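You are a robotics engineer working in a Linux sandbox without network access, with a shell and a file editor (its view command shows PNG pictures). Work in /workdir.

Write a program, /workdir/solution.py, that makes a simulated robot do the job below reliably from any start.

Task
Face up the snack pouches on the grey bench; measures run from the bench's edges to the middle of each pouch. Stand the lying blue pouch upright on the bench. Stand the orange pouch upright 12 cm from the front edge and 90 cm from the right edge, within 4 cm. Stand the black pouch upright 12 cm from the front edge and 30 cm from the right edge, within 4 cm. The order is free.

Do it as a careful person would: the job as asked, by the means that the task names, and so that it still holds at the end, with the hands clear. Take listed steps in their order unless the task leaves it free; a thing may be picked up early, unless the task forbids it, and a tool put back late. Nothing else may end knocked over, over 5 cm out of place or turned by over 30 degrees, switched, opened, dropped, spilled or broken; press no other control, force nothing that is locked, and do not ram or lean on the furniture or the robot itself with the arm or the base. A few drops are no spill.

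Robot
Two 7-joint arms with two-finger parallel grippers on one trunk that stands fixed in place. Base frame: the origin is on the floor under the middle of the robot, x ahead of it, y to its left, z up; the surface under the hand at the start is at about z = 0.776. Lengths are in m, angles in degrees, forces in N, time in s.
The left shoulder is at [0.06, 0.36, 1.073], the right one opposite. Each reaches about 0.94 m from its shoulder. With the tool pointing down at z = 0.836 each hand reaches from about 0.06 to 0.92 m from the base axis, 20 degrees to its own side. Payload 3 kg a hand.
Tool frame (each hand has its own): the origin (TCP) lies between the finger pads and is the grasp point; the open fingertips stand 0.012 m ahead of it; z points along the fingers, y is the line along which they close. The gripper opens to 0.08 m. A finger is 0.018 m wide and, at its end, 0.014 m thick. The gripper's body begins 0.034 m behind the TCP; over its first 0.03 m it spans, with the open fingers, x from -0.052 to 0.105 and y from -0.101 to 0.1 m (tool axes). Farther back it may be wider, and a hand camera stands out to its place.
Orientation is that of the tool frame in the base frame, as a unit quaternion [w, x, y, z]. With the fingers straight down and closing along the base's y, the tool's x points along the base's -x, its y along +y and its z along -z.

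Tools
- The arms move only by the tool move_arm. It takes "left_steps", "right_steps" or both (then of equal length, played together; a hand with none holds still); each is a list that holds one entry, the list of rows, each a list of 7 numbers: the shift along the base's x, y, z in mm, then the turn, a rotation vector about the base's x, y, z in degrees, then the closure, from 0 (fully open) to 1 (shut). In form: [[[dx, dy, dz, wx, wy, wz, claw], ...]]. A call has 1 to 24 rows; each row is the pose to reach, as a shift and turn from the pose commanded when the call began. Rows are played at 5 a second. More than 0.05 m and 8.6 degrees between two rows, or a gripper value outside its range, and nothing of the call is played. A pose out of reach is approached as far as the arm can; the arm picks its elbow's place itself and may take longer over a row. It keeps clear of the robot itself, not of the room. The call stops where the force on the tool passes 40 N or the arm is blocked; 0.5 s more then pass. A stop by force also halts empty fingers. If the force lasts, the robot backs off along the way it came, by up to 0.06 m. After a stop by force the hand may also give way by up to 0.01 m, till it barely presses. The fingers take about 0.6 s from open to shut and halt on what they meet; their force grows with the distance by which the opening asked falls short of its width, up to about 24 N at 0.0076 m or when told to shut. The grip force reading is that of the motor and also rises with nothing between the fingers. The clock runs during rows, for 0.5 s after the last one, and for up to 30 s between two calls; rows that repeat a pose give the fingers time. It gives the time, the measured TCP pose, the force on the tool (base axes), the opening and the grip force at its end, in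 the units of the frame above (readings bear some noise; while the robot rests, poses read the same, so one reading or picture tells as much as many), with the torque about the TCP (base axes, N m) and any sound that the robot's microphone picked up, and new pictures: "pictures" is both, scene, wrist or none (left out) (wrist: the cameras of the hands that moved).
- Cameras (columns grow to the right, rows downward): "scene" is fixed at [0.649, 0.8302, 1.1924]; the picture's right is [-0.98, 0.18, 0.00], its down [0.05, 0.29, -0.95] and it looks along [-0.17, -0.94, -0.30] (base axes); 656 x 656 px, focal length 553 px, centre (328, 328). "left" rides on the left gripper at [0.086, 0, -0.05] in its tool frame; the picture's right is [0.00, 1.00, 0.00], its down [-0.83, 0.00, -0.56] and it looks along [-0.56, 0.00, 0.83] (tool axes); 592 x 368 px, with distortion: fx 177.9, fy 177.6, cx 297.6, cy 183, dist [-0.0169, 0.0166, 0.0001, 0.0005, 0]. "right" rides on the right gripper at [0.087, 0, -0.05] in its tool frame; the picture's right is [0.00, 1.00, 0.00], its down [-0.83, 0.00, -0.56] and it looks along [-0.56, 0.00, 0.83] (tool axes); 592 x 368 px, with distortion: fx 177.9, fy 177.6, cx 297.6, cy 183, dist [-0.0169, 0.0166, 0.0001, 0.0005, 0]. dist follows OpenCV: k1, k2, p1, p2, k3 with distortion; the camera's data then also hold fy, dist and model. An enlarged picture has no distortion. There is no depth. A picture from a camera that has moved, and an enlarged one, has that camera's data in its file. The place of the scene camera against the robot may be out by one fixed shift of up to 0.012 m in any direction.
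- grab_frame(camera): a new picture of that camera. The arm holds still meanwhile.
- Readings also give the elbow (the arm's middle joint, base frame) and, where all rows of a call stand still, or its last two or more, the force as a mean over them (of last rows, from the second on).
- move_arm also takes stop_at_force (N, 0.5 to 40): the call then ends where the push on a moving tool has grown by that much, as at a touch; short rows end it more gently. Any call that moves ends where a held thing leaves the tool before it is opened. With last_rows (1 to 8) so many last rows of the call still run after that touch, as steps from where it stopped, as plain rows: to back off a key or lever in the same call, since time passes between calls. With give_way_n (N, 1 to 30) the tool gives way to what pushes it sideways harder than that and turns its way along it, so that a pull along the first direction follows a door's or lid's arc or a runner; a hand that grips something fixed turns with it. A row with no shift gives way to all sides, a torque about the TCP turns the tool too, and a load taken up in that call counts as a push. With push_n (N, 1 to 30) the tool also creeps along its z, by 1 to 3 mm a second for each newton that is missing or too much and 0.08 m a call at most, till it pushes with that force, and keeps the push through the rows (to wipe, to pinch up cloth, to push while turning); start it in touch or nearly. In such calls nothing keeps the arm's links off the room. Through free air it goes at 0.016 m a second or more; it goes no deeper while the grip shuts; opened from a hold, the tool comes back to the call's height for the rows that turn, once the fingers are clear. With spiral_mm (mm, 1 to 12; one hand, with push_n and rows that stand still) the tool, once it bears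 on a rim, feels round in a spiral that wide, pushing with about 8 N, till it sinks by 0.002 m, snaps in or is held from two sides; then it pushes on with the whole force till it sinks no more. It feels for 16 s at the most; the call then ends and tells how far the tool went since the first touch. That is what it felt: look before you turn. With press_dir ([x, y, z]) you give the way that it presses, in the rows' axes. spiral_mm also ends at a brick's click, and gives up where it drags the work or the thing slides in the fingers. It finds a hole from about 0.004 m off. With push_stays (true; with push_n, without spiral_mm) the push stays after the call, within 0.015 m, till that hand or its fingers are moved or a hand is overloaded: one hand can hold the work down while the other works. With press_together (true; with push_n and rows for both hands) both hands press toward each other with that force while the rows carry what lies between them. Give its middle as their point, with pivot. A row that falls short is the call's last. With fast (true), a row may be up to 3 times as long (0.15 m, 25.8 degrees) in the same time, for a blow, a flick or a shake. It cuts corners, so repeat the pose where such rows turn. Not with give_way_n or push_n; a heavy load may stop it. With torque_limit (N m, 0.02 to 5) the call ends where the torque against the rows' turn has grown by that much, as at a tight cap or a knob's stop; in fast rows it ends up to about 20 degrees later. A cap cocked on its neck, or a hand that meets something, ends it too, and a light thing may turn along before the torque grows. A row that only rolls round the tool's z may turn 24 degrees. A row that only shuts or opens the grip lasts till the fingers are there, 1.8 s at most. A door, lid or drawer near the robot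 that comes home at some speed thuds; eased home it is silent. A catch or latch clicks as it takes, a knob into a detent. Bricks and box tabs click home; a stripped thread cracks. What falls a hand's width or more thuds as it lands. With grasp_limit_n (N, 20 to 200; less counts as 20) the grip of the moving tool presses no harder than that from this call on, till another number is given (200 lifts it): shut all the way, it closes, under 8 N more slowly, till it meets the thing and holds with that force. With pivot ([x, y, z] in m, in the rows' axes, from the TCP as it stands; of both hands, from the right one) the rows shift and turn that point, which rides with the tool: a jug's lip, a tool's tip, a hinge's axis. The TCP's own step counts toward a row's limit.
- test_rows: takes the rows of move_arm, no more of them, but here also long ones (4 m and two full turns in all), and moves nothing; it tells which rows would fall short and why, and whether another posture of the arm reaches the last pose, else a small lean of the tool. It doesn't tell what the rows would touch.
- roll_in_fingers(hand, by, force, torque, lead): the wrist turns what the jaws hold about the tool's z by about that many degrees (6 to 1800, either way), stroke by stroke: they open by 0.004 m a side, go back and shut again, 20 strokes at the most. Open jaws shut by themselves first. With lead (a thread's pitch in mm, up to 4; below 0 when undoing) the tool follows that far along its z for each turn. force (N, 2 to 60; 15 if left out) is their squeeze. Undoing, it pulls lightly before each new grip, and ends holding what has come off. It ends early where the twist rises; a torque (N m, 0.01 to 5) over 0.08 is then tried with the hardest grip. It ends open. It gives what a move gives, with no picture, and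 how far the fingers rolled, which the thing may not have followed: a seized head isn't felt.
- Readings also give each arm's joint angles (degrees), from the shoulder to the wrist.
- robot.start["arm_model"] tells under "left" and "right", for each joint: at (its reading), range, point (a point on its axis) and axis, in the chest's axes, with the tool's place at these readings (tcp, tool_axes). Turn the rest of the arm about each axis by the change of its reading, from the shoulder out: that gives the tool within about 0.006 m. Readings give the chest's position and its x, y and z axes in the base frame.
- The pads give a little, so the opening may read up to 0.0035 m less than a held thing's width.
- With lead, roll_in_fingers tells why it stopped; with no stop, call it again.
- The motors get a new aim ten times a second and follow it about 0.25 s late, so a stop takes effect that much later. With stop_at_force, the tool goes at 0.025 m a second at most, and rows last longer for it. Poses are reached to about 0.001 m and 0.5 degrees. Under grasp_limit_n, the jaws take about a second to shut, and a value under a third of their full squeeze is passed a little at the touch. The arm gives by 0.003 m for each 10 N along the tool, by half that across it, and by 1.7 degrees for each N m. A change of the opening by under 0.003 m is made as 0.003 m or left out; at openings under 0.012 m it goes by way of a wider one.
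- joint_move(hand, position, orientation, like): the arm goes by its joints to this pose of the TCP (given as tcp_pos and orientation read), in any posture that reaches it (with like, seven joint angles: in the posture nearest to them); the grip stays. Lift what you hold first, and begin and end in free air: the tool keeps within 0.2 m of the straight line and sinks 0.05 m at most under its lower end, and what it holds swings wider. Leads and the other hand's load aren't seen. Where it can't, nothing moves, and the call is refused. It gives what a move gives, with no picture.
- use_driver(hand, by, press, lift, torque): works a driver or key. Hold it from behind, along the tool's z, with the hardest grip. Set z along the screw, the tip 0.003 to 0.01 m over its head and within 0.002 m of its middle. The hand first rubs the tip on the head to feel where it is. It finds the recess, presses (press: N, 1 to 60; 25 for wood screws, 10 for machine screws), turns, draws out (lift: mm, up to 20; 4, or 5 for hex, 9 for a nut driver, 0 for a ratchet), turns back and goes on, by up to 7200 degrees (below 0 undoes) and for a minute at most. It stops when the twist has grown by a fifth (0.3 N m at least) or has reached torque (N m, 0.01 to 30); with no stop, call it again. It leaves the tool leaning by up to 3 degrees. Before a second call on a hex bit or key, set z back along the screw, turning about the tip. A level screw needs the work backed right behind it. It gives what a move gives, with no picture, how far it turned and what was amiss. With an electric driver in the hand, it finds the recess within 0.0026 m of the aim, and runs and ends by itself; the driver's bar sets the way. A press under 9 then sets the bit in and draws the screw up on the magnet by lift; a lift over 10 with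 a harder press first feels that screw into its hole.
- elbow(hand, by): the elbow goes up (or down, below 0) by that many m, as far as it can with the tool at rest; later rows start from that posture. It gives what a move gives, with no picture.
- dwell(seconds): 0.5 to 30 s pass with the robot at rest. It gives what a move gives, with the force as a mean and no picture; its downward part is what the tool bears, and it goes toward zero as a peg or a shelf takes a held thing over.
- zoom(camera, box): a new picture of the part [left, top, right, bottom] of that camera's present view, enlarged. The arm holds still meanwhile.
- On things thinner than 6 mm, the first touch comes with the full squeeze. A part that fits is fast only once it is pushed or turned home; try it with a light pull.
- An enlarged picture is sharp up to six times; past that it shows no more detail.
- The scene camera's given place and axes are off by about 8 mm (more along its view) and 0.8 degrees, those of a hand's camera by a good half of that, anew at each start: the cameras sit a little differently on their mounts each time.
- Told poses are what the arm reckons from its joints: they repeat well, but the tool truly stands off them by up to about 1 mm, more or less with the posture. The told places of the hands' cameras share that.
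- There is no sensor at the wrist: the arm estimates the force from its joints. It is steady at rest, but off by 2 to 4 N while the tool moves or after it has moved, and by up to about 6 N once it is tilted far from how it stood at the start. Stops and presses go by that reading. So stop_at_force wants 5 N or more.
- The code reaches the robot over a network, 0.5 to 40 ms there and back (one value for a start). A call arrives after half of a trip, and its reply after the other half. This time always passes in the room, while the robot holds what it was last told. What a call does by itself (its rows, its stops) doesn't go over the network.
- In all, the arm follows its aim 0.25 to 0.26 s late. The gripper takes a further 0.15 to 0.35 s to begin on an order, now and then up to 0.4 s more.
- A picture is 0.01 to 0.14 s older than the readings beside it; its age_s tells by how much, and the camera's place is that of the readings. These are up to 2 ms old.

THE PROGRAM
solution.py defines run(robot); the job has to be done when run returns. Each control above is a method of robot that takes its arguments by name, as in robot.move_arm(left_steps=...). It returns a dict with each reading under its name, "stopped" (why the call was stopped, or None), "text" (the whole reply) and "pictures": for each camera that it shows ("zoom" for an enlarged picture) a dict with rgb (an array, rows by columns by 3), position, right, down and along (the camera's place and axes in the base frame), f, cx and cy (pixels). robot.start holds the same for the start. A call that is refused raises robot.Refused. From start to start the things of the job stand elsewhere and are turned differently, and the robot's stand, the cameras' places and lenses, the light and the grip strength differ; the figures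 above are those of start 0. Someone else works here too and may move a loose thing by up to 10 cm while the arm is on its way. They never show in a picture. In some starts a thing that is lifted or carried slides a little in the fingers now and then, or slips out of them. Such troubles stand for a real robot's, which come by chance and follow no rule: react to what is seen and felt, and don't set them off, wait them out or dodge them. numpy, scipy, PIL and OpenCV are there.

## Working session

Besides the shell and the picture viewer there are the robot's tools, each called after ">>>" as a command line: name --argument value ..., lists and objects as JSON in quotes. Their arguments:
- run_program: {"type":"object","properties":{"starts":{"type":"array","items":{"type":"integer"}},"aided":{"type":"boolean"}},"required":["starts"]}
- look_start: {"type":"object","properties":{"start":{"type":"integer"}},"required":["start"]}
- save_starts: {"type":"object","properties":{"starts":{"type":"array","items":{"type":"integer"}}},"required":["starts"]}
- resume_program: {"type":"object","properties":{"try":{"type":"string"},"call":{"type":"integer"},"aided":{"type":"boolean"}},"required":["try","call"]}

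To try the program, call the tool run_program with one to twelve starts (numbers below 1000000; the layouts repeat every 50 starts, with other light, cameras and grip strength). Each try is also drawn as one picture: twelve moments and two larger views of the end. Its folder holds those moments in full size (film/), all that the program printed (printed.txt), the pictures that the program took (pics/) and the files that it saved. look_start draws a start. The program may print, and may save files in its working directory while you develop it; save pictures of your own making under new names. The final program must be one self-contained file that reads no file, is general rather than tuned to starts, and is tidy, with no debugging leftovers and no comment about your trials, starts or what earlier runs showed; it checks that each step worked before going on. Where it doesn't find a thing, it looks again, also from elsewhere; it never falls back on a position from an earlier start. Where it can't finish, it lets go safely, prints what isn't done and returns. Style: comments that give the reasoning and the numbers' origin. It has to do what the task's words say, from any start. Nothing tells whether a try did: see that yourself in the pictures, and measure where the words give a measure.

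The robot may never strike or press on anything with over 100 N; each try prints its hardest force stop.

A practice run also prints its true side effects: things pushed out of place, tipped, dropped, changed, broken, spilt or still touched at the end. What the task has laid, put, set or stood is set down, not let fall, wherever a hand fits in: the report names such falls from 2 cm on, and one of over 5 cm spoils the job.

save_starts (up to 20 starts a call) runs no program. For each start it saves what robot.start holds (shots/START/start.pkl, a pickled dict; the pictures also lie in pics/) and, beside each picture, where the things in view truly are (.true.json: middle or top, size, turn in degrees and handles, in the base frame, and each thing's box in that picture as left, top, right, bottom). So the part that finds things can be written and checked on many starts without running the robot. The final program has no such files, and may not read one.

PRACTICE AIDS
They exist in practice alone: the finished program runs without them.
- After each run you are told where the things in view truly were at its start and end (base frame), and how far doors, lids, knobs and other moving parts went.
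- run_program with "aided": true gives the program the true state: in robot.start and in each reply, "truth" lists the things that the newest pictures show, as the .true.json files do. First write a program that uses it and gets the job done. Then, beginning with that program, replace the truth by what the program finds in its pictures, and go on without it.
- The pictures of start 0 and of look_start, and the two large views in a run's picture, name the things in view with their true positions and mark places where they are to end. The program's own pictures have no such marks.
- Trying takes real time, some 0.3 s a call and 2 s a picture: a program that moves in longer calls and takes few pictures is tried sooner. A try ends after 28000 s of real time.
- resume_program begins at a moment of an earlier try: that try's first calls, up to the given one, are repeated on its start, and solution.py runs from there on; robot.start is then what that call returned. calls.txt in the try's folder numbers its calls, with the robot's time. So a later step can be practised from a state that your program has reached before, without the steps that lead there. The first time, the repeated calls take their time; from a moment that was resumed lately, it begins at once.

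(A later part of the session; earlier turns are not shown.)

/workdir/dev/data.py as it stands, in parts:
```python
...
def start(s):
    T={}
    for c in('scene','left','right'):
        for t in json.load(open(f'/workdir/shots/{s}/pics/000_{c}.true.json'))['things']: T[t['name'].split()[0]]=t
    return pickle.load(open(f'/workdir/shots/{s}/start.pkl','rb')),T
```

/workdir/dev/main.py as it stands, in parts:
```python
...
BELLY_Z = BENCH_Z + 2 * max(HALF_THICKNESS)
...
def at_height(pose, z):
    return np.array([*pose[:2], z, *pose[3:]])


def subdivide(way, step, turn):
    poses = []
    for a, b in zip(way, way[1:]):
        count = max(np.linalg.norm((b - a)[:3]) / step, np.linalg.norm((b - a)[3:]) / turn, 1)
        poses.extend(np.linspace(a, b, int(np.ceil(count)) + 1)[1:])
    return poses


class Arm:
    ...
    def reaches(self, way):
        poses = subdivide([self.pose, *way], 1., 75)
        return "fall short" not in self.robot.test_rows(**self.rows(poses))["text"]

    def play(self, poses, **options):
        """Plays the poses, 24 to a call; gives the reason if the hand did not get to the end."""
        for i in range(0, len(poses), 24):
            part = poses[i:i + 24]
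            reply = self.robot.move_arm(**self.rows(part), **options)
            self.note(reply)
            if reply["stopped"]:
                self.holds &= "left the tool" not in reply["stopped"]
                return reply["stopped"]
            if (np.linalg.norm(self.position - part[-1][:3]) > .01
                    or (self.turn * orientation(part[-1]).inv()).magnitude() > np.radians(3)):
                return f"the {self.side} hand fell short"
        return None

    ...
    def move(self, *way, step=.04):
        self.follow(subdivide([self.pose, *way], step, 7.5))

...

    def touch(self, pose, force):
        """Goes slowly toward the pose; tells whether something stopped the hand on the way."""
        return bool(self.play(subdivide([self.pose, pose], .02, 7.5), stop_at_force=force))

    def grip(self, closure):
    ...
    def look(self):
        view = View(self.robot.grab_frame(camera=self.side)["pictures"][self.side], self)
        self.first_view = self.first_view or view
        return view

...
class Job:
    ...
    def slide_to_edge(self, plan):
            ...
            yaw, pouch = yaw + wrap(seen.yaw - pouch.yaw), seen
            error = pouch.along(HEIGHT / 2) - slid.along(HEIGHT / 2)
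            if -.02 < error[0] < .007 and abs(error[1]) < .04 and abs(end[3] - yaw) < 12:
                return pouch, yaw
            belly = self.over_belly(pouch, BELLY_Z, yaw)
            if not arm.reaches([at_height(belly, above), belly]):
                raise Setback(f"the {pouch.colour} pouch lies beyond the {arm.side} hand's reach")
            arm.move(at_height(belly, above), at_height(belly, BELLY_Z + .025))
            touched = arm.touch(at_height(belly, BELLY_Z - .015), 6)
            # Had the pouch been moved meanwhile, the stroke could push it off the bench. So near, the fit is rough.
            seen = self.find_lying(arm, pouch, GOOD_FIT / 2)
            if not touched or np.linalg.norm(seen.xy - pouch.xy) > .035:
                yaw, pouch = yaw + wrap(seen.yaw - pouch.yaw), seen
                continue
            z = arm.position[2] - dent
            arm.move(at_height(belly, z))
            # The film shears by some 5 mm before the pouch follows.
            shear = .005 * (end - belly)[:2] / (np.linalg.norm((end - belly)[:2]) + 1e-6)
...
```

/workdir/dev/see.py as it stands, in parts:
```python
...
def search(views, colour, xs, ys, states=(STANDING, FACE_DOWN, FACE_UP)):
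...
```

```bash
cd /workdir; ls runs/052_start37 runs/052_start37/pics | head -80; cat runs/052_start37/calls.txt | tr '\n' ';' | sed 's/move_arm/M/g; s/grab_frame/G/g; s/test_rows/T/g'; echo; cat runs/052_start37/printed.txt
```

```text
runs/052_start37:
calls.txt
film
film.png
pics
printed.txt
solution.py

runs/052_start37/pics:
000_left.json
000_left.png
000_right.json
000_right.png
000_scene.json
000_scene.png
004_left.json
004_left.png
005_right.json
005_right.png
009_right.json
009_right.png
014_left.json
014_left.png
015_right.json
015_right.png
019_right.json
019_right.png
022_right.json
022_right.png
043_right.json
043_right.png
045_right.json
045_right.png
048_left.json
048_left.png
049_right.json
049_right.png
054_right.json
054_right.png
059_right.json
059_right.png
064_right.json
064_right.png
085_left.json
085_left.png
087_left.json
087_left.png
090_left.json
090_left.png
091_right.json
091_right.png
095_left.json
095_left.png
097_left.json
097_left.png
117_left.json
117_left.png
119_left.json
119_left.png
121_left.json
121_left.png
122_right.json
122_right.png
126_left.json
126_left.png
129_left.json
129_left.png
145_left.json
145_left.png
148_left.json
148_left.png
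150_left.json
150_left.png
151_right.json
151_right.png
1 2.6 s M;2 5.1 s M;3 5.2 s G;4 5.5 s G;5 11.2 s M;6 11.9 s M;7 12.0 s G;8 13.5 s M;9 19.0 s M;10 19.8 s M;11 19.8 s G;12 20.0 s G;13 24.7 s T;14 28.8 s M;15 28.8 s G;16 33.0 s M;17 33.0 s G;18 38.0 s M;19 40.0 s M;20 44.5 s M;21 49.8 s M;22 50.6 s M;23 51.3 s M;24 52.0 s M;25 52.8 s M;26 53.5 s M;27 54.3 s M;28 55.0 s M;29 55.7 s M;30 56.5 s M;31 58.0 s M;32 59.4 s M;33 61.1 s M;34 61.1 s G;35 62.9 s M;36 62.9 s G;37 67.6 s M;38 67.6 s G;39 67.8 s G;40 72.6 s T;41 77.1 s M;42 79.2 s M;43 79.3 s G;44 79.8 s T;45 81.4 s M;46 83.0 s M;47 83.0 s G;48 84.2 s M;49 87.4 s M;50 88.9 s M;51 88.9 s G;52 92.1 s M;53 94.5 s M;54 96.0 s M;55 99.7 s M;56 103.8 s M;57 105.1 s M;58 105.9 s M;59 106.6 s M;60 107.3 s M;61 108.1 s M;62 108.8 s M;63 109.6 s M;64 110.3 s M;65 111.4 s M;66 113.0 s M;67 114.5 s M;68 114.5 s G;69 116.3 s M;70 116.3 s G;71 121.9 s M;72 121.9 s G;73 122.2 s G;74 127.4 s T;75 130.7 s M;76 130.8 s G;77 134.1 s M;78 134.2 s G;79 139.2 s M;80 140.5 s M;81 144.8 s M;82 149.2 s M;83 149.9 s M;84 150.6 s M;85 151.4 s M;86 152.1 s M;87 152.8 s M;88 153.6 s M;89 154.3 s M;90 155.1 s M;91 155.8 s M;92 156.9 s M;93 158.5 s M;94 160.2 s M;95 160.2 s G;96 162.0 s M;97 162.0 s G;98 166.8 s M;99 166.8 s G;100 167.1 s G;101 171.4 s T;102 175.8 s M;103 175.8 s G;104 179.1 s M;105 179.1 s G;106 184.3 s M;107 185.6 s M;108 186.9 s M;109 188.3 s M;110 189.0 s M;111 189.8 s M;112 190.5 s M;113 191.2 s M;114 192.0 s M;115 192.9 s M;116 193.7 s M;117 194.6 s M;118 196.2 s M;119 197.8 s M;120 197.8 s G;121 199.6 s M;122 199.6 s G;123 204.3 s M;124 204.3 s G;125 204.6 s G;
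Done: the orange pouch is standing, 12.4 cm from the front edge and 90.0 cm from the right edge.
Done: the blue pouch is standing, 26.1 cm from the front edge and 61.0 cm from the right edge.
Done: the black pouch is standing, 12.4 cm from the front edge and 29.8 cm from the right edge.
```

View /workdir/runs/052_start37/film.png

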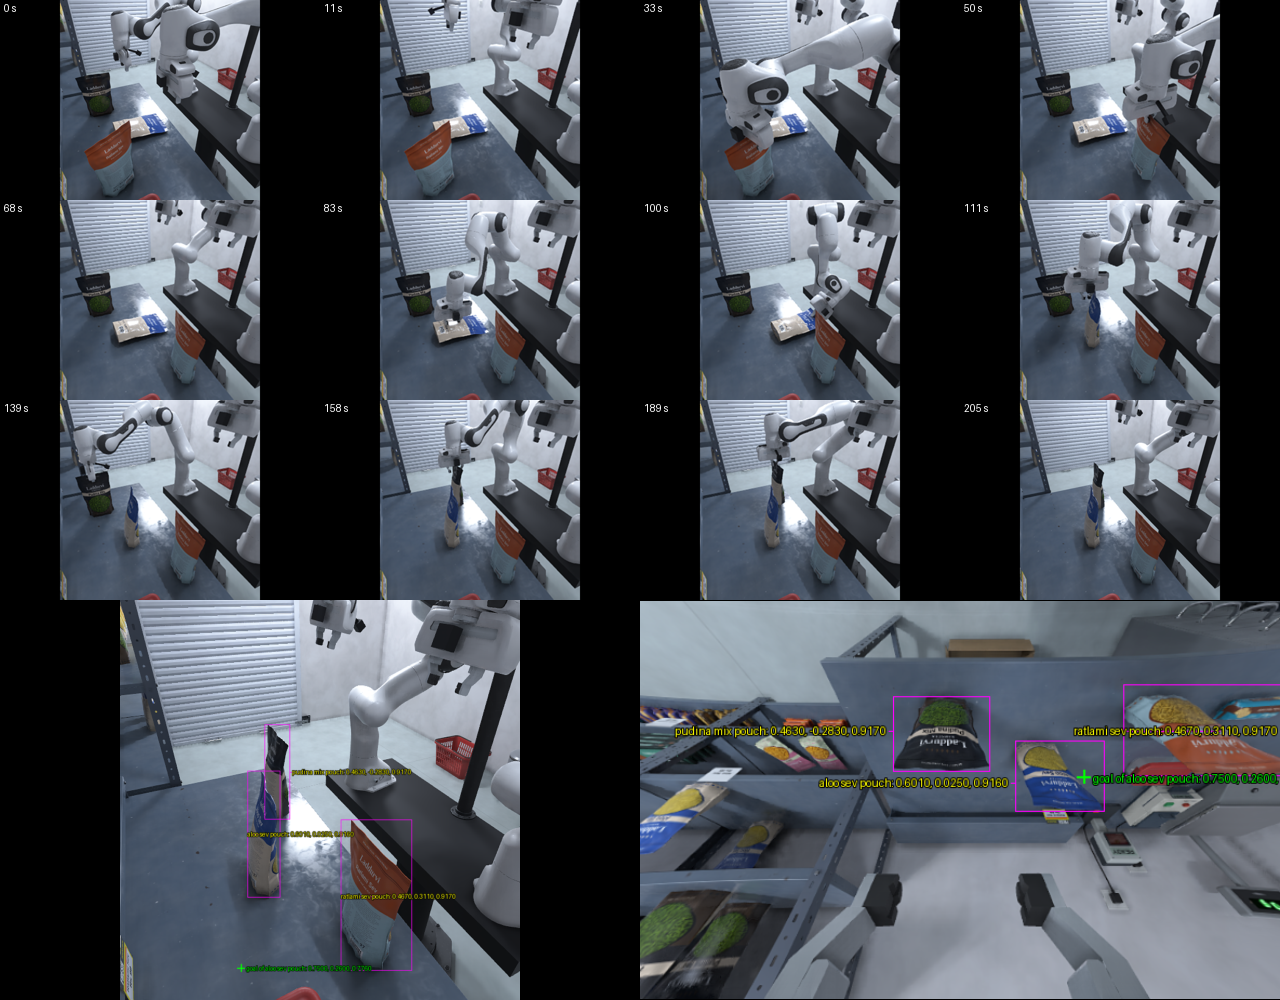

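```bash
cd /workdir; cat dev/main.py dev/debug.py > solution.py
```

```text
(no output)
```

>>> run_program --starts '[37,30,32]' --aided true

```text
start 37: the program ran to its end; ended at 207 s after 123 calls; force stops 0; side effects: none; picture: runs/053_start37/film.png
truly, at the start (base frame, m): aloo sev pouch middle [0.549, -0.02, 0.814], turned -90.0 degrees; filling bench top [0.75, 0.26, 0.776], turned -90.0 degrees; ratlami sev pouch middle [0.739, 0.247, 0.917], turned 24.0 degrees; pudina mix pouch middle [0.728, -0.285, 0.917], turned 177.0 degrees; lid middle [0.675, 0.465, 0.835], turned -88.0 degrees
truly, at the end (base frame, m): aloo sev pouch middle [0.598, 0.014, 0.916]; filling bench top [0.75, 0.26, 0.776], turned -90.0 degrees; ratlami sev pouch middle [0.465, 0.309, 0.917]; pudina mix pouch middle [0.461, -0.293, 0.917]
truly, parts that move: print key slides from 0 (shut) to 3 (open) mm: -0 at the start, -0 to -0 on the way, -0 at the end; label printer lid turns from 0 (shut) to 105 (open) degrees: -0 at the start, -0 to -0 on the way, -0 at the end
Done: the orange pouch is standing, 12.4 cm from the front edge and 89.6 cm from the right edge.
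Done: the blue pouch is standing, 25.9 cm from the front edge and 60.1 cm from the right edge.
Done: the black pouch is standing, 12.3 cm from the front edge and 29.0 cm from the right edge.

start 30: the program ran to its end; ended at 192 s after 118 calls; force stops 0; side effects: none; picture: runs/053_start30/film.png
truly, at the start (base frame, m): aloo sev pouch middle [0.599, 0.03, 0.814], turned -90.0 degrees; filling bench top [0.8, 0.31, 0.776], turned -90.0 degrees; ratlami sev pouch middle [0.799, 0.252, 0.917], turned -162.0 degrees; pudina mix pouch middle [0.775, -0.435, 0.917], turned 24.0 degrees; lid middle [0.725, 0.515, 0.835], turned -88.0 degrees; food box middle [0.725, 0.515, 0.806], turned -88.0 degrees; vanilla round pack middle [0.52, 0.6, 0.798], turned -90.0 degrees
truly, at the end (base frame, m): aloo sev pouch middle [0.658, 0.066, 0.916]; filling bench top [0.8, 0.31, 0.776], turned -90.0 degrees; ratlami sev pouch middle [0.523, 0.37, 0.917]; pudina mix pouch middle [0.515, -0.231, 0.917]
truly, parts that move: print key slides from 0 (shut) to 3 (open) mm: -0 at the start, -0 to -0 on the way, -0 at the end
Looking again: the blue pouch is not where it lay
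Done: the orange pouch is standing, 11.8 cm from the front edge and 89.1 cm from the right edge.
Done: the blue pouch is standing, 26.0 cm from the front edge and 59.0 cm from the right edge.
Done: the black pouch is standing, 11.9 cm from the front edge and 29.9 cm from the right edge.

start 32: the program ran to its end; ended at 160 s after 102 calls; force stops 0; side effects: none; picture: runs/053_start32/film.png
truly, at the start (base frame, m): aloo sev pouch middle [0.599, 0.03, 0.814], turned -90.0 degrees; filling bench top [0.8, 0.31, 0.776], turned -90.0 degrees; ratlami sev pouch middle [0.796, 0.232, 0.917], turned 3.0 degrees; pudina mix pouch middle [0.777, -0.373, 0.917], turned 4.0 degrees; lid middle [0.725, 0.515, 0.835], turned -88.0 degrees; vanilla round pack middle [0.52, 0.6, 0.798], turned -90.0 degrees; food box middle [0.725, 0.515, 0.806], turned -88.0 degrees
truly, at the end (base frame, m): aloo sev pouch middle [0.656, 0.055, 0.916]; filling bench top [0.8, 0.31, 0.776], turned -90.0 degrees; ratlami sev pouch middle [0.523, 0.357, 0.917]; pudina mix pouch middle [0.513, -0.235, 0.917]
Done: the orange pouch is standing, 11.9 cm from the front edge and 88.1 cm from the right edge.
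Done: the blue pouch is standing, 25.7 cm from the front edge and 58.1 cm from the right edge.
Done: the black pouch is standing, 11.5 cm from the front edge and 29.0 cm from the right edge.
```

```bash
cd /workdir; cat > solution.py <<'EOF'
def run(robot):
    print(robot.start.get("stopped")); print(robot.start.get("text","")[:900])
EOF
cat runs/053_start37/calls.txt | tr '\n' ';' | sed 's/move_arm/M/g; s/grab_frame/G/g; s/test_rows/T/g' | cut -c1-1100; ls runs/052_start37/film
```

```text
1 2.4 s M;2 5.0 s M;3 5.0 s G;4 5.4 s G;5 11.1 s M;6 11.8 s M;7 11.9 s G;8 14.1 s M;9 19.5 s M;10 20.2 s M;11 20.2 s G;12 20.4 s G;13 24.6 s T;14 28.7 s M;15 28.7 s G;16 32.3 s M;17 32.3 s G;18 38.1 s M;19 39.5 s M;20 44.2 s M;21 49.6 s M;22 50.3 s M;23 51.0 s M;24 52.3 s M;25 53.0 s M;26 53.8 s M;27 54.5 s M;28 55.2 s M;29 56.0 s M;30 57.1 s M;31 58.7 s M;32 60.2 s M;33 60.2 s G;34 62.0 s M;35 62.0 s G;36 66.7 s M;37 66.8 s G;38 67.0 s G;39 71.2 s T;40 75.6 s M;41 75.6 s G;42 78.9 s M;43 79.0 s G;44 83.8 s M;45 85.2 s M;46 86.5 s M;47 87.8 s M;48 88.6 s M;49 89.3 s M;50 90.0 s M;51 90.8 s M;52 91.5 s M;53 92.3 s M;54 93.0 s M;55 93.7 s M;56 94.5 s M;57 95.4 s M;58 97.0 s M;59 98.8 s M;60 98.8 s G;61 100.5 s M;62 100.6 s G;63 105.4 s M;64 105.4 s G;65 105.7 s G;66 110.8 s T;67 115.1 s M;68 117.1 s M;69 117.1 s G;70 117.6 s T;71 119.2 s M;72 121.1 s M;73 121.2 s G;74 122.4 s M;75 125.5 s M;76 127.1 s M;77 127.1 s G;78 131.9 s M;79 134.3 s M;80 135.8 s M;81 139.7 s M;82 145.7 s M;83 147.0 s M;84 147.7 s M;85 148.5 s M;86 149.2 s M;87 150.0 s M;88 150.7 s M;89 151.6 s M;90 153.0 s M;91 
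00_0s.png
01_11s.png
02_33s.png
03_50s.png
04_68s.png
05_83s.png
06_100s.png
07_111s.png
08_139s.png
09_158s.png
10_189s.png
11_205s.png
```

>>> resume_program --try "052_start37" --call 53 --aided true

```text
start 37: the program ran to its end; ended at 94 s after 0 calls; force stops 1, the hardest at 40 N; side effects: none; picture: runs/054_start37/film.png
truly, at the start (base frame, m): aloo sev pouch middle [0.549, -0.02, 0.814], turned -90.0 degrees; filling bench top [0.75, 0.26, 0.776], turned -90.0 degrees; ratlami sev pouch middle [0.739, 0.247, 0.917], turned 24.0 degrees; pudina mix pouch middle [0.728, -0.285, 0.917], turned 177.0 degrees; lid middle [0.675, 0.465, 0.835], turned -88.0 degrees
truly, at the end (base frame, m): aloo sev pouch middle [0.435, 0.006, 0.799]; filling bench top [0.75, 0.26, 0.776], turned -90.0 degrees; ratlami sev pouch middle [0.467, 0.311, 0.917]; pudina mix pouch middle [0.728, -0.285, 0.917], turned 177.0 degrees
truly, parts that move: scanner clear key slides from 0 (shut) to 3 (open) mm: -0 at the start, -0 to -0 on the way, -0 at the end; print key slides from 0 (shut) to 3 (open) mm: -0 at the start, -0 to -0 on the way, -0 at the end; label printer switch slides from 0 (shut) to 12 (open) mm: 12 at the start, 12 to 12 on the way, 12 at the end; label printer lid turns from 0 (shut) to 105 (open) degrees: -0 at the start, -0 to -0 on the way, -0 at the end
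None
t: 94.5
left_tcp_pos: [0.3001, 0.2397, 1.32]
left_orientation: [0.137, 0.002, 0.991, 0.0]
left_ft_force: [-0.7, 0.2, -1.0]
left_moment: [-0.04, -0.02, 0.14]
left_width: 0.06
left_grip_force: 0.2
left_joint angles: [-0.1, -59.4, 14.1, 130.6, 9.8, 92.1, 10.3]
left_elbow: [-0.1711, 0.339, 1.303]
right_tcp_pos: [0.3251, 0.0006, 0.7884]
right_orientation: [-0.334, 0.644, -0.611, 0.316]
right_ft_force: [-3.2, -1.6, 0.5]
right_moment: [0.06, -0.22, 0.19]
right_width: 0.056
right_grip_force: 0.0
right_joint angles: [44.3, 23.9, 21.1, 145.4, -110.4, 57.3, 72.6]
right_elbow: [0.181, -0.2, 1.3311]
right joints allow a turn about the tool's z of: [50.0, -280.0]
chest position: [0.0, -0.0, 1.073]
chest axes: [[1.0, 0.0, 0.0], [0.0, 1.0, 0.0], [0.0, 0.0, 1.0]]
stops so far: 1, the hardest at 40 N
```

>>> resume_program --try "052_start37" --call 46 --aided true

```text
start 37: the program ran to its end; ended at 83 s after 0 calls; force stops 1, the hardest at 40 N; side effects: none; picture: runs/055_start37/film.png
truly, at the start (base frame, m): aloo sev pouch middle [0.549, -0.02, 0.814], turned -90.0 degrees; filling bench top [0.75, 0.26, 0.776], turned -90.0 degrees; ratlami sev pouch middle [0.739, 0.247, 0.917], turned 24.0 degrees; pudina mix pouch middle [0.728, -0.285, 0.917], turned 177.0 degrees; lid middle [0.675, 0.465, 0.835], turned -88.0 degrees
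truly, at the end (base frame, m): aloo sev pouch middle [0.547, -0.02, 0.8]; filling bench top [0.75, 0.26, 0.776], turned -90.0 degrees; ratlami sev pouch middle [0.467, 0.311, 0.917]; pudina mix pouch middle [0.728, -0.285, 0.917], turned 177.0 degrees; price card middle [0.944, 0.2, 0.832], turned -90.0 degrees
truly, parts that move: scanner clear key slides from 0 (shut) to 3 (open) mm: -0 at the start, -0 to -0 on the way, -0 at the end; print key slides from 0 (shut) to 3 (open) mm: -0 at the start, -0 to -0 on the way, -0 at the end; label printer switch slides from 0 (shut) to 12 (open) mm: 12 at the start, 12 to 12 on the way, 12 at the end; label printer lid turns from 0 (shut) to 105 (open) degrees: -0 at the start, -0 to -0 on the way, -0 at the end
stopped in row 3 (right hand): the force on the tool passed its limit at 40 N (the readings are from after the stop); the commanded pose is now the measured one
t: 83.0
left_tcp_pos: [0.3, 0.2397, 1.32]
left_orientation: [0.137, 0.002, 0.991, 0.0]
left_ft_force: [0.2, -0.3, -0.6]
left_moment: [-0.02, 0.02, -0.08]
left_width: 0.06
left_grip_force: 0.2
left_joint angles: [-0.1, -59.4, 14.1, 130.6, 9.8, 92.1, 10.3]
left_elbow: [-0.1711, 0.339, 1.303]
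right_tcp_pos: [0.5883, -0.0183, 0.8562]
right_orientation: [-0.05, 0.706, -0.705, 0.05]
right_ft_force: [-0.5, 0.6, 0.8]
right_moment: [0.02, 0.0, -0.02]
right_width: 0.056
right_grip_force: 0.0
right_joint angles: [27.0, 28.7, 6.3, 114.8, -14.5, 30.6, -45.6]
right_elbow: [0.255, -0.25, 1.3111]
right joints allow a turn about the tool's z of: [210.0, -190.0]
chest position: [0.0, -0.0, 1.073]
chest axes: [[1.0, 0.0, 0.0], [0.0, 1.0, 0.0], [0.0, 0.0, 1.0]]
stops so far: 1, the hardest at 40 N
stopped in row 3 (right hand): the force on the tool passed its limit at 40 N (the readings are from after the
```

>>> resume_program --try "052_start37" --call 10 --aided true

```text
start 37: the program ran to its end; ended at 20 s after 0 calls; force stops 0; side effects: none; picture: runs/056_start37/film.png
truly, at the start (base frame, m): aloo sev pouch middle [0.549, -0.02, 0.814], turned -90.0 degrees; filling bench top [0.75, 0.26, 0.776], turned -90.0 degrees; ratlami sev pouch middle [0.739, 0.247, 0.917], turned 24.0 degrees; pudina mix pouch middle [0.728, -0.285, 0.917], turned 177.0 degrees; lid middle [0.675, 0.465, 0.835], turned -88.0 degrees
truly, at the end (base frame, m): aloo sev pouch middle [0.549, -0.02, 0.814], turned -90.0 degrees; filling bench top [0.75, 0.26, 0.776], turned -90.0 degrees; ratlami sev pouch middle [0.739, 0.247, 0.917], turned 24.0 degrees; pudina mix pouch middle [0.728, -0.285, 0.917], turned 177.0 degrees
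None
t: 19.8
left_tcp_pos: [0.3006, 0.2396, 1.3192]
left_orientation: [0.137, -0.001, 0.991, -0.002]
left_ft_force: [-1.0, -0.3, -0.1]
left_moment: [-0.03, -0.17, -0.12]
left_width: 0.08
left_grip_force: 0.2
left_joint angles: [10.3, -57.6, 9.9, 131.0, 4.0, 90.9, 17.5]
left_elbow: [-0.1621, 0.386, 1.311]
right_tcp_pos: [0.3002, -0.2406, 1.3191]
right_orientation: [0.137, 0.0, 0.991, -0.002]
right_ft_force: [-0.3, -0.6, 1.0]
right_moment: [0.0, -0.03, 0.06]
right_width: 0.08
right_grip_force: 0.0
right_joint angles: [1.1, -59.3, 13.7, 130.8, 8.9, 91.9, 11.4]
right_elbow: [-0.171, -0.345, 1.3031]
right joints allow a turn about the tool's z of: [220.0, -320.0]
chest position: [0.0002, -0.0001, 1.073]
chest axes: [[1.0, 0.0, -0.0001], [0.0, 1.0, 0.0001], [0.0001, -0.0001, 1.0]]
```

```bash
cd /workdir; grep -l "passed its limit" runs/*/events.txt | wc -l; ls runs/*/events.txt | wc -l; grep -H "passed its limit" runs/*/events.txt | cut -c1-330; echo; grep -h "stopped in row" runs/0[2-5]*/events.txt | sed 's/.*stopped in row [0-9]* (\(left\|right\) hand): //' | cut -c1-45 | sort | uniq -c
```

```text
0
138

    149 the force on the tool changed by as much as w
     13 the held thing left the tool; the commanded p
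```

```bash
cd /workdir; cat > dev/x_touch.py <<'EOF'


def run(robot):
    arm = Arm(robot, "right"); arm.closure = .3
    belly = arm.pose
    def tell(tag):
        t = [x for x in robot.grab_frame(camera='left')['truth'] if x['name'].startswith('aloo')][0]
        print(tag, round(arm.position[2], 4), arm.upward_force, t['centre'], t.get('top_z'))
    tell('start')
    exec(WHAT)
EOF
cat dev/main.py dev/x_touch.py > solution.py; cat >> solution.py <<'EOF'
WHAT = """
for z in np.arange(.868, .848, -.002):
    r = arm.play([at_height(belly, z)]); tell(r)
"""
EOF
```

```text
(no output)
```

>>> resume_program --try "052_start37" --call 45 --aided true

```text
start 37: the program ran to its end; ended at 89 s after 23 calls; force stops 0; side effects: aloo fallen is still touched; picture: runs/057_start37/film.png
truly, at the start (base frame, m): aloo sev pouch middle [0.549, -0.02, 0.814], turned -90.0 degrees; filling bench top [0.75, 0.26, 0.776], turned -90.0 degrees; ratlami sev pouch middle [0.739, 0.247, 0.917], turned 24.0 degrees; pudina mix pouch middle [0.728, -0.285, 0.917], turned 177.0 degrees; lid middle [0.675, 0.465, 0.835], turned -88.0 degrees
truly, at the end (base frame, m): aloo sev pouch middle [0.547, -0.02, 0.8]; filling bench top [0.75, 0.26, 0.776], turned -90.0 degrees; ratlami sev pouch middle [0.467, 0.318, 0.917]; pudina mix pouch middle [0.728, -0.285, 0.917], turned 177.0 degrees; price card middle [0.944, 0.2, 0.832], turned -90.0 degrees
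truly, parts that move: print key slides from 0 (shut) to 3 (open) mm: -0 at the start, -0 to -0 on the way, -0 at the end; label printer lid turns from 0 (shut) to 105 (open) degrees: -0 at the start, -0 to -0 on the way, -0 at the end
start 0.8771 3.0 [0.549, -0.02, 0.814] None
None 0.8686 1.8 [0.549, -0.02, 0.814] None
None 0.866 2.5 [0.549, -0.02, 0.814] None
None 0.8632 2.8 [0.549, -0.02, 0.814] None
None 0.8623 2.4 [0.549, -0.02, 0.814] None
None 0.8596 2.9 [0.549, -0.02, 0.814] None
None 0.8585 2.5 [0.549, -0.02, 0.814] None
None 0.8559 2.6 [0.547, -0.02, 0.8] 0.848
None 0.8542 3.8 [0.547, -0.02, 0.8] 0.848
None 0.8533 4.6 [0.547, -0.02, 0.8] 0.847
None 0.8511 7.6 [0.547, -0.02, 0.8] 0.848
None 0.8501 10.9 [0.547, -0.02, 0.8] 0.848
```

```bash
cd /workdir; python3 - <<'EOF'
import glob,re
rows=[]
for f in sorted(glob.glob('runs/0[2-5]*/events.txt')):
    L=open(f).read().splitlines(); n=0
    for i,l in enumerate(L):
        if 'changed by as much' in l:
            z=float(re.search(r'\[([^\]]*)\]',l).group(1).split(',')[2]); F=float(re.search(r'F \[([^\]]*)\]',l).group(1).split(',')[2])
            nx=[m for m in L[i+1:i+8] if ' F [' in m][:2]
            o=[(float(re.search(r'\[([^\]]*)\]',m).group(1).split(',')[2]),float(re.search(r'F \[([^\]]*)\]',m).group(1).split(',')[2])) for m in nx]
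            rows.append((f[5:17],n,z,F,o)); n+=1
import numpy as np
for k in (0,1):
    r=[x for x in rows if min(x[1],1)==k and x[2]<.9 and len(x[4])==2 and x[4][0][0]<x[2]]
    print(k,len(r)); 
    for name,v in (('z',[x[2] for x in r]),('F',[x[3] for x in r]),('zd',[x[4][0][0] for x in r]),('Fd',[x[4][0][1] for x in r]),('Fe',[x[4][1][1] for x in r])): print('  ',name,np.round(np.percentile(v,[0,10,50,90,100]),3))
EOF
cat dev/main.py dev/x_touch.py > solution.py; cat >> solution.py <<'EOF'
WHAT = """
r = arm.play(subdivide([belly, at_height(belly, .853)], .02, 7.5), stop_at_force=20); tell(r)
"""
EOF
```

```text
0 82
   z [0.848 0.851 0.852 0.853 0.854]
   F [-1.2   1.6   2.6   4.29  6.6 ]
   zd [0.845 0.849 0.85  0.851 0.852]
   Fd [ 4.1  5.9  7.6  8.9 11.2]
   Fe [ 4.8   7.5   8.9  10.38 12.5 ]
1 54
   z [0.847 0.849 0.852 0.854 0.856]
   F [0.7  1.66 2.9  3.9  4.9 ]
   zd [0.844 0.846 0.849 0.852 0.853]
   Fd [ 4.8   6.33  8.15 10.31 13.4 ]
   Fe [-1.6   3.65  9.35 12.15 14.3 ]
```

>>> resume_program --try "052_start37" --call 45 --aided true

```text
start 37: the program ran to its end; ended at 82 s after 3 calls; force stops 0; side effects: aloo fallen is still touched; picture: runs/058_start37/film.png
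truly, at the start (base frame, m): aloo sev pouch middle [0.549, -0.02, 0.814], turned -90.0 degrees; filling bench top [0.75, 0.26, 0.776], turned -90.0 degrees; ratlami sev pouch middle [0.739, 0.247, 0.917], turned 24.0 degrees; pudina mix pouch middle [0.728, -0.285, 0.917], turned 177.0 degrees; lid middle [0.675, 0.465, 0.835], turned -88.0 degrees
truly, at the end (base frame, m): aloo sev pouch middle [0.547, -0.02, 0.8]; filling bench top [0.75, 0.26, 0.776], turned -90.0 degrees; ratlami sev pouch middle [0.467, 0.318, 0.917]; pudina mix pouch middle [0.728, -0.285, 0.917], turned 177.0 degrees; price card middle [0.944, 0.2, 0.832], turned -90.0 degrees
start 0.8771 3.0 [0.549, -0.02, 0.814] None
None 0.8536 4.6 [0.547, -0.02, 0.8] 0.848
```

```bash
cd /workdir; cat dev/main.py dev/x_touch.py > solution.py; cat >> solution.py <<'EOF'
WHAT = """
r = arm.play(subdivide([belly, at_height(belly, BELLY_Z - .015)], .02, 7.5), stop_at_force=6); tell(r[20:90])
"""
EOF
```

```text
(no output)
```

>>> resume_program --try "052_start37" --call 45 --aided true

```text
start 37: the program ran to its end; ended at 82 s after 3 calls; force stops 0; side effects: aloo fallen is still touched; picture: runs/059_start37/film.png
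truly, at the start (base frame, m): aloo sev pouch middle [0.549, -0.02, 0.814], turned -90.0 degrees; filling bench top [0.75, 0.26, 0.776], turned -90.0 degrees; ratlami sev pouch middle [0.739, 0.247, 0.917], turned 24.0 degrees; pudina mix pouch middle [0.728, -0.285, 0.917], turned 177.0 degrees; lid middle [0.675, 0.465, 0.835], turned -88.0 degrees
truly, at the end (base frame, m): aloo sev pouch middle [0.547, -0.02, 0.8]; filling bench top [0.75, 0.26, 0.776], turned -90.0 degrees; ratlami sev pouch middle [0.467, 0.318, 0.917]; pudina mix pouch middle [0.728, -0.285, 0.917], turned 177.0 degrees; price card middle [0.944, 0.2, 0.832], turned -90.0 degrees
start 0.8771 3.0 [0.549, -0.02, 0.814] None
ght hand): the force on the tool changed by as much as was asked; the  0.8529 4.0 [0.547, -0.02, 0.8] 0.848
```

>>> resume_program --try "052_start37" --call 45 --aided true

```text
start 37: the program ran to its end; ended at 82 s after 3 calls; force stops 0; side effects: aloo fallen is still touched; picture: runs/060_start37/film.png
truly, at the start (base frame, m): aloo sev pouch middle [0.549, -0.02, 0.814], turned -90.0 degrees; filling bench top [0.75, 0.26, 0.776], turned -90.0 degrees; ratlami sev pouch middle [0.739, 0.247, 0.917], turned 24.0 degrees; pudina mix pouch middle [0.728, -0.285, 0.917], turned 177.0 degrees; lid middle [0.675, 0.465, 0.835], turned -88.0 degrees
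truly, at the end (base frame, m): aloo sev pouch middle [0.547, -0.02, 0.8]; filling bench top [0.75, 0.26, 0.776], turned -90.0 degrees; ratlami sev pouch middle [0.467, 0.318, 0.917]; pudina mix pouch middle [0.728, -0.285, 0.917], turned 177.0 degrees; price card middle [0.944, 0.2, 0.832], turned -90.0 degrees
start 0.8771 3.0 [0.549, -0.02, 0.814] None
ght hand): the force on the tool changed by as much as was asked; the  0.8529 4.0 [0.547, -0.02, 0.8] 0.848
```

```bash
cd /workdir; cat dev/main.py dev/x_touch.py > solution.py; cat >> solution.py <<'EOF'
WHAT = """
for step in (.002, .02, .002, .002, .003, .003):
    r = arm.play(subdivide([arm.pose, at_height(belly, BELLY_Z - .015)], step, 7.5), stop_at_force=6); tell(str(step) + r[40:70])
    arm.move(at_height(belly, arm.position[2] - .005)); tell('dent')
    arm.move(belly)
"""
EOF
```

```text
(no output)
```

>>> resume_program --try "052_start37" --call 45 --aided true

```text
start 37: the program ran to its end; ended at 107 s after 31 calls; force stops 0; side effects: none; picture: runs/061_start37/film.png
truly, at the start (base frame, m): aloo sev pouch middle [0.549, -0.02, 0.814], turned -90.0 degrees; filling bench top [0.75, 0.26, 0.776], turned -90.0 degrees; ratlami sev pouch middle [0.739, 0.247, 0.917], turned 24.0 degrees; pudina mix pouch middle [0.728, -0.285, 0.917], turned 177.0 degrees; lid middle [0.675, 0.465, 0.835], turned -88.0 degrees
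truly, at the end (base frame, m): aloo sev pouch middle [0.547, -0.02, 0.8]; filling bench top [0.75, 0.26, 0.776], turned -90.0 degrees; ratlami sev pouch middle [0.467, 0.318, 0.917]; pudina mix pouch middle [0.728, -0.285, 0.917], turned 177.0 degrees; price card middle [0.944, 0.2, 0.832], turned -90.0 degrees
start 0.8771 3.0 [0.549, -0.02, 0.814] None
0.002e on the tool changed by as mu 0.8527 5.3 [0.547, -0.02, 0.8] 0.848
dent 0.8506 10.6 [0.547, -0.02, 0.8] 0.848
0.02 on the tool changed by as muc 0.8531 2.6 [0.547, -0.02, 0.8] 0.848
dent 0.8511 8.4 [0.547, -0.02, 0.8] 0.848
0.002e on the tool changed by as mu 0.8534 4.4 [0.547, -0.02, 0.8] 0.848
dent 0.851 10.5 [0.547, -0.02, 0.8] 0.848
0.002e on the tool changed by as mu 0.8537 4.3 [0.547, -0.02, 0.8] 0.848
dent 0.851 9.3 [0.547, -0.02, 0.8] 0.848
0.003 on the tool changed by as muc 0.8539 3.3 [0.547, -0.02, 0.8] 0.848
dent 0.8517 9.3 [0.547, -0.02, 0.8] 0.848
0.003e on the tool changed by as mu 0.8533 5.0 [0.547, -0.02, 0.8] 0.848
dent 0.8512 9.0 [0.547, -0.02, 0.8] 0.848
```

```bash
cd /workdir; python3 - <<'EOF'
s=open('dev/main.py').read()
old='''    def touch(self, pose, force):
        """Goes slowly toward the pose; tells whether something stopped the hand on the way."""
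        return bool(self.play(subdivide([self.pose, pose], .02, 7.5), stop_at_force=force))
'''
new='''    def touch(self, pose, force, step=.02):
        """Goes slowly toward the pose; tells whether something stopped the hand on the way."""
        return bool(self.play(subdivide([self.pose, pose], step, 7.5), stop_at_force=force))
'''
assert old in s; s=s.replace(old,new)
old="            touched = arm.touch(at_height(belly, BELLY_Z - .015), 6)\n"
new="            touched = arm.touch(at_height(belly, BELLY_Z - .015), 6, step=.002)  # 1 cm a second, to land softly\n"
assert old in s; s=s.replace(old,new)
open('dev/main.py','w').write(s)
EOF
cp dev/main.py solution.py
for s in 30 32; do cat runs/052_start$s/calls.txt | tr '\n' ';' | sed 's/ s move_arm/M/g; s/ s grab_frame/G/g; s/ s test_rows/T/g'; echo; echo; done
```

```text
1 2.6M;2 5.6M;3 5.6G;4 6.0G;5 11.8M;6 12.5M;7 12.5G;8 14.8M;9 20.1M;10 20.8M;11 20.8G;12 21.0G;13 26.2T;14 31.5M;15 33.6M;16 33.6G;17 37.1M;18 37.1G;19 41.0M;20 42.5M;21 47.4M;22 50.9M;23 51.6M;24 52.3M;25 53.8M;26 54.5M;27 55.3M;28 56.0M;29 56.7M;30 57.8M;31 59.7M;32 61.2M;33 61.2G;34 62.9M;35 62.9G;36 67.3M;37 67.4G;38 67.6G;39 71.8T;40 76.2M;41 76.2G;42 79.5M;43 79.5G;44 83.4M;45 84.7M;46 86.1M;47 87.4M;48 88.1M;49 88.8M;50 89.5M;51 90.3M;52 91.0M;53 91.7M;54 92.5M;55 93.2M;56 93.9M;57 94.6M;58 96.2M;59 97.7M;60 99.4M;61 99.4G;62 101.2M;63 101.2G;64 105.8M;65 105.8G;66 106.0G;67 110.8T;68 115.0M;69 115.0G;70 118.4M;71 118.4G;72 121.9M;73 123.2M;74 124.5M;75 125.9M;76 126.6M;77 127.3M;78 128.0M;79 128.8M;80 129.5M;81 130.2M;82 130.9M;83 131.7M;84 132.4M;85 133.8M;86 135.6M;87 137.3M;88 137.4G;89 139.1M;90 139.1G;91 143.8M;92 143.9G;93 144.1G;94 148.6T;95 152.8M;96 152.9G;97 156.1M;98 156.2G;99 159.8M;100 161.1M;101 162.5M;102 163.8M;103 164.5M;104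 165.2M;105 166.0M;106 166.7M;107 167.4M;108 168.1M;109 168.9M;110 169.6M;111 170.3M;112 171.0M;113 172.2M;114 173.7M;115 175.4M;116 175.4G;117 177.2M;118 177.2G;119 181.7M;120 181.7G;121 181.9G;122 186.0T;123 190.3M;124 190.3G;125 193.8M;126 193.8G;127 197.3M;128 198.7M;129 200.0M;130 201.3M;131 202.0M;132 202.8M;133 203.5M;134 204.2M;135 204.9M;136 205.6M;137 206.3M;138 207.1M;139 208.2M;140 209.7M;141 211.2M;142 211.3G;143 212.9M;144 213.0G;145 217.5M;146 217.5G;147 217.7G;148 222.4T;149 227.2M;150 229.1M;151 229.1G;152 229.6T;153 231.1M;154 233.1M;155 233.1G;156 235.1M;157 235.1G;158 235.6T;159 237.1M;160 239.2M;161 239.2G;162 240.4M;163 243.6M;164 245.1M;165 245.1G;166 248.3M;167 250.6M;168 252.1M;169 254.7M;170 258.8M;171 260.1M;172 260.8M;173 261.6M;174 262.3M;175 263.0M;176 263.7M;177 264.5M;178 265.2M;179 266.7M;180 268.0M;181 269.6M;182 269.6G;183 271.3M;184 271.3G;185 277.2M;186 277.2G;187 277.4G;188 282.3T;189 286.3M;190 286.3G;191 289.6M;192 289.6G;193 293.1M;194 294.5M;195 299.8M;196 305.1M;197 305.9M;198 306.6M;199 307.3M;200 308.3M;201 309.0M;202 309.7M;203 310.4M;204 311.2M;205 312.3M;206 313.6M;207 315.2M;208 315.2G;209 317.1M;210 317.2G;211 322.0M;212 322.0G;213 322.2G;

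1 2.6M;2 5.3M;3 5.3G;4 5.8G;5 11.7M;6 12.4M;7 12.5G;8 14.1M;9 19.4M;10 20.2M;11 20.2G;12 20.4G;13 25.3T;14 28.8M;15 28.9G;16 32.4M;17 32.4G;18 34.1M;19 35.5M;20 40.6M;21 44.7M;22 45.5M;23 46.2M;24 46.9M;25 47.6M;26 48.4M;27 49.1M;28 49.8M;29 50.6M;30 51.3M;31 52.9M;32 54.4M;33 56.1M;34 56.1G;35 57.9M;36 57.9G;37 62.4M;38 62.4G;39 62.6G;40 67.1T;41 71.2M;42 71.2G;43 74.7M;44 74.7G;45 76.3M;46 77.6M;47 79.0M;48 80.3M;49 81.0M;50 81.8M;51 82.5M;52 83.2M;53 84.0M;54 84.7M;55 85.4M;56 86.2M;57 86.9M;58 88.4M;59 89.8M;60 91.5M;61 91.5G;62 93.2M;63 93.2G;64 97.7M;65 97.7G;66 98.0G;67 102.8T;68 107.1M;69 107.1G;70 110.6M;71 110.6G;72 112.4M;73 113.7M;74 115.0M;75 116.4M;76 117.1M;77 117.8M;78 118.6M;79 119.3M;80 120.0M;81 120.8M;82 121.5M;83 122.3M;84 123.2M;85 124.5M;86 126.0M;87 126.1G;88 127.8M;89 127.8G;90 132.6M;91 132.6G;92 132.9G;93 138.8T;94 143.1M;95 143.1G;96 146.4M;97 146.5G;98 148.3M;99 149.6M;100 150.9M;101 152.3M;102 153.0M;103 153.7M;104 154.5M;105 155.3M;106 156.0M;107 156.8M;108 157.5M;109 158.2M;110 159.0M;111 160.5M;112 162.1M;113 163.8M;114 163.8G;115 165.6M;116 165.6G;117 170.3M;118 170.3G;119 170.5G;120 175.9T;121 180.3M;122 182.3M;123 182.4G;124 182.9T;125 184.4M;126 186.7M;127 186.7G;128 188.5M;129 188.5G;130 189.0T;131 190.5M;132 192.6M;133 192.6G;134 193.7M;135 198.0M;136 199.7M;137 199.7G;138 202.9M;139 205.2M;140 206.8M;141 208.1M;142 212.2M;143 213.6M;144 214.3M;145 215.0M;146 215.8M;147 216.5M;148 217.2M;149 218.0M;150 218.7M;151 219.8M;152 221.5M;153 223.0M;154 223.0G;155 224.7M;156 224.8G;157 230.4M;158 230.4G;159 230.6G;160 235.0T;161 238.7M;162 238.8G;163 242.1M;164 242.1G;165 244.0M;166 245.4M;167 250.3M;168 254.8M;169 255.8M;170 256.5M;171 257.2M;172 258.0M;173 258.7M;174 259.4M;175 260.2M;176 260.9M;177 261.6M;178 262.6M;179 263.7M;180 265.4M;181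 265.5G;182 267.2M;183 267.2G;184 271.9M;185 271.9G;186 272.1G;
```

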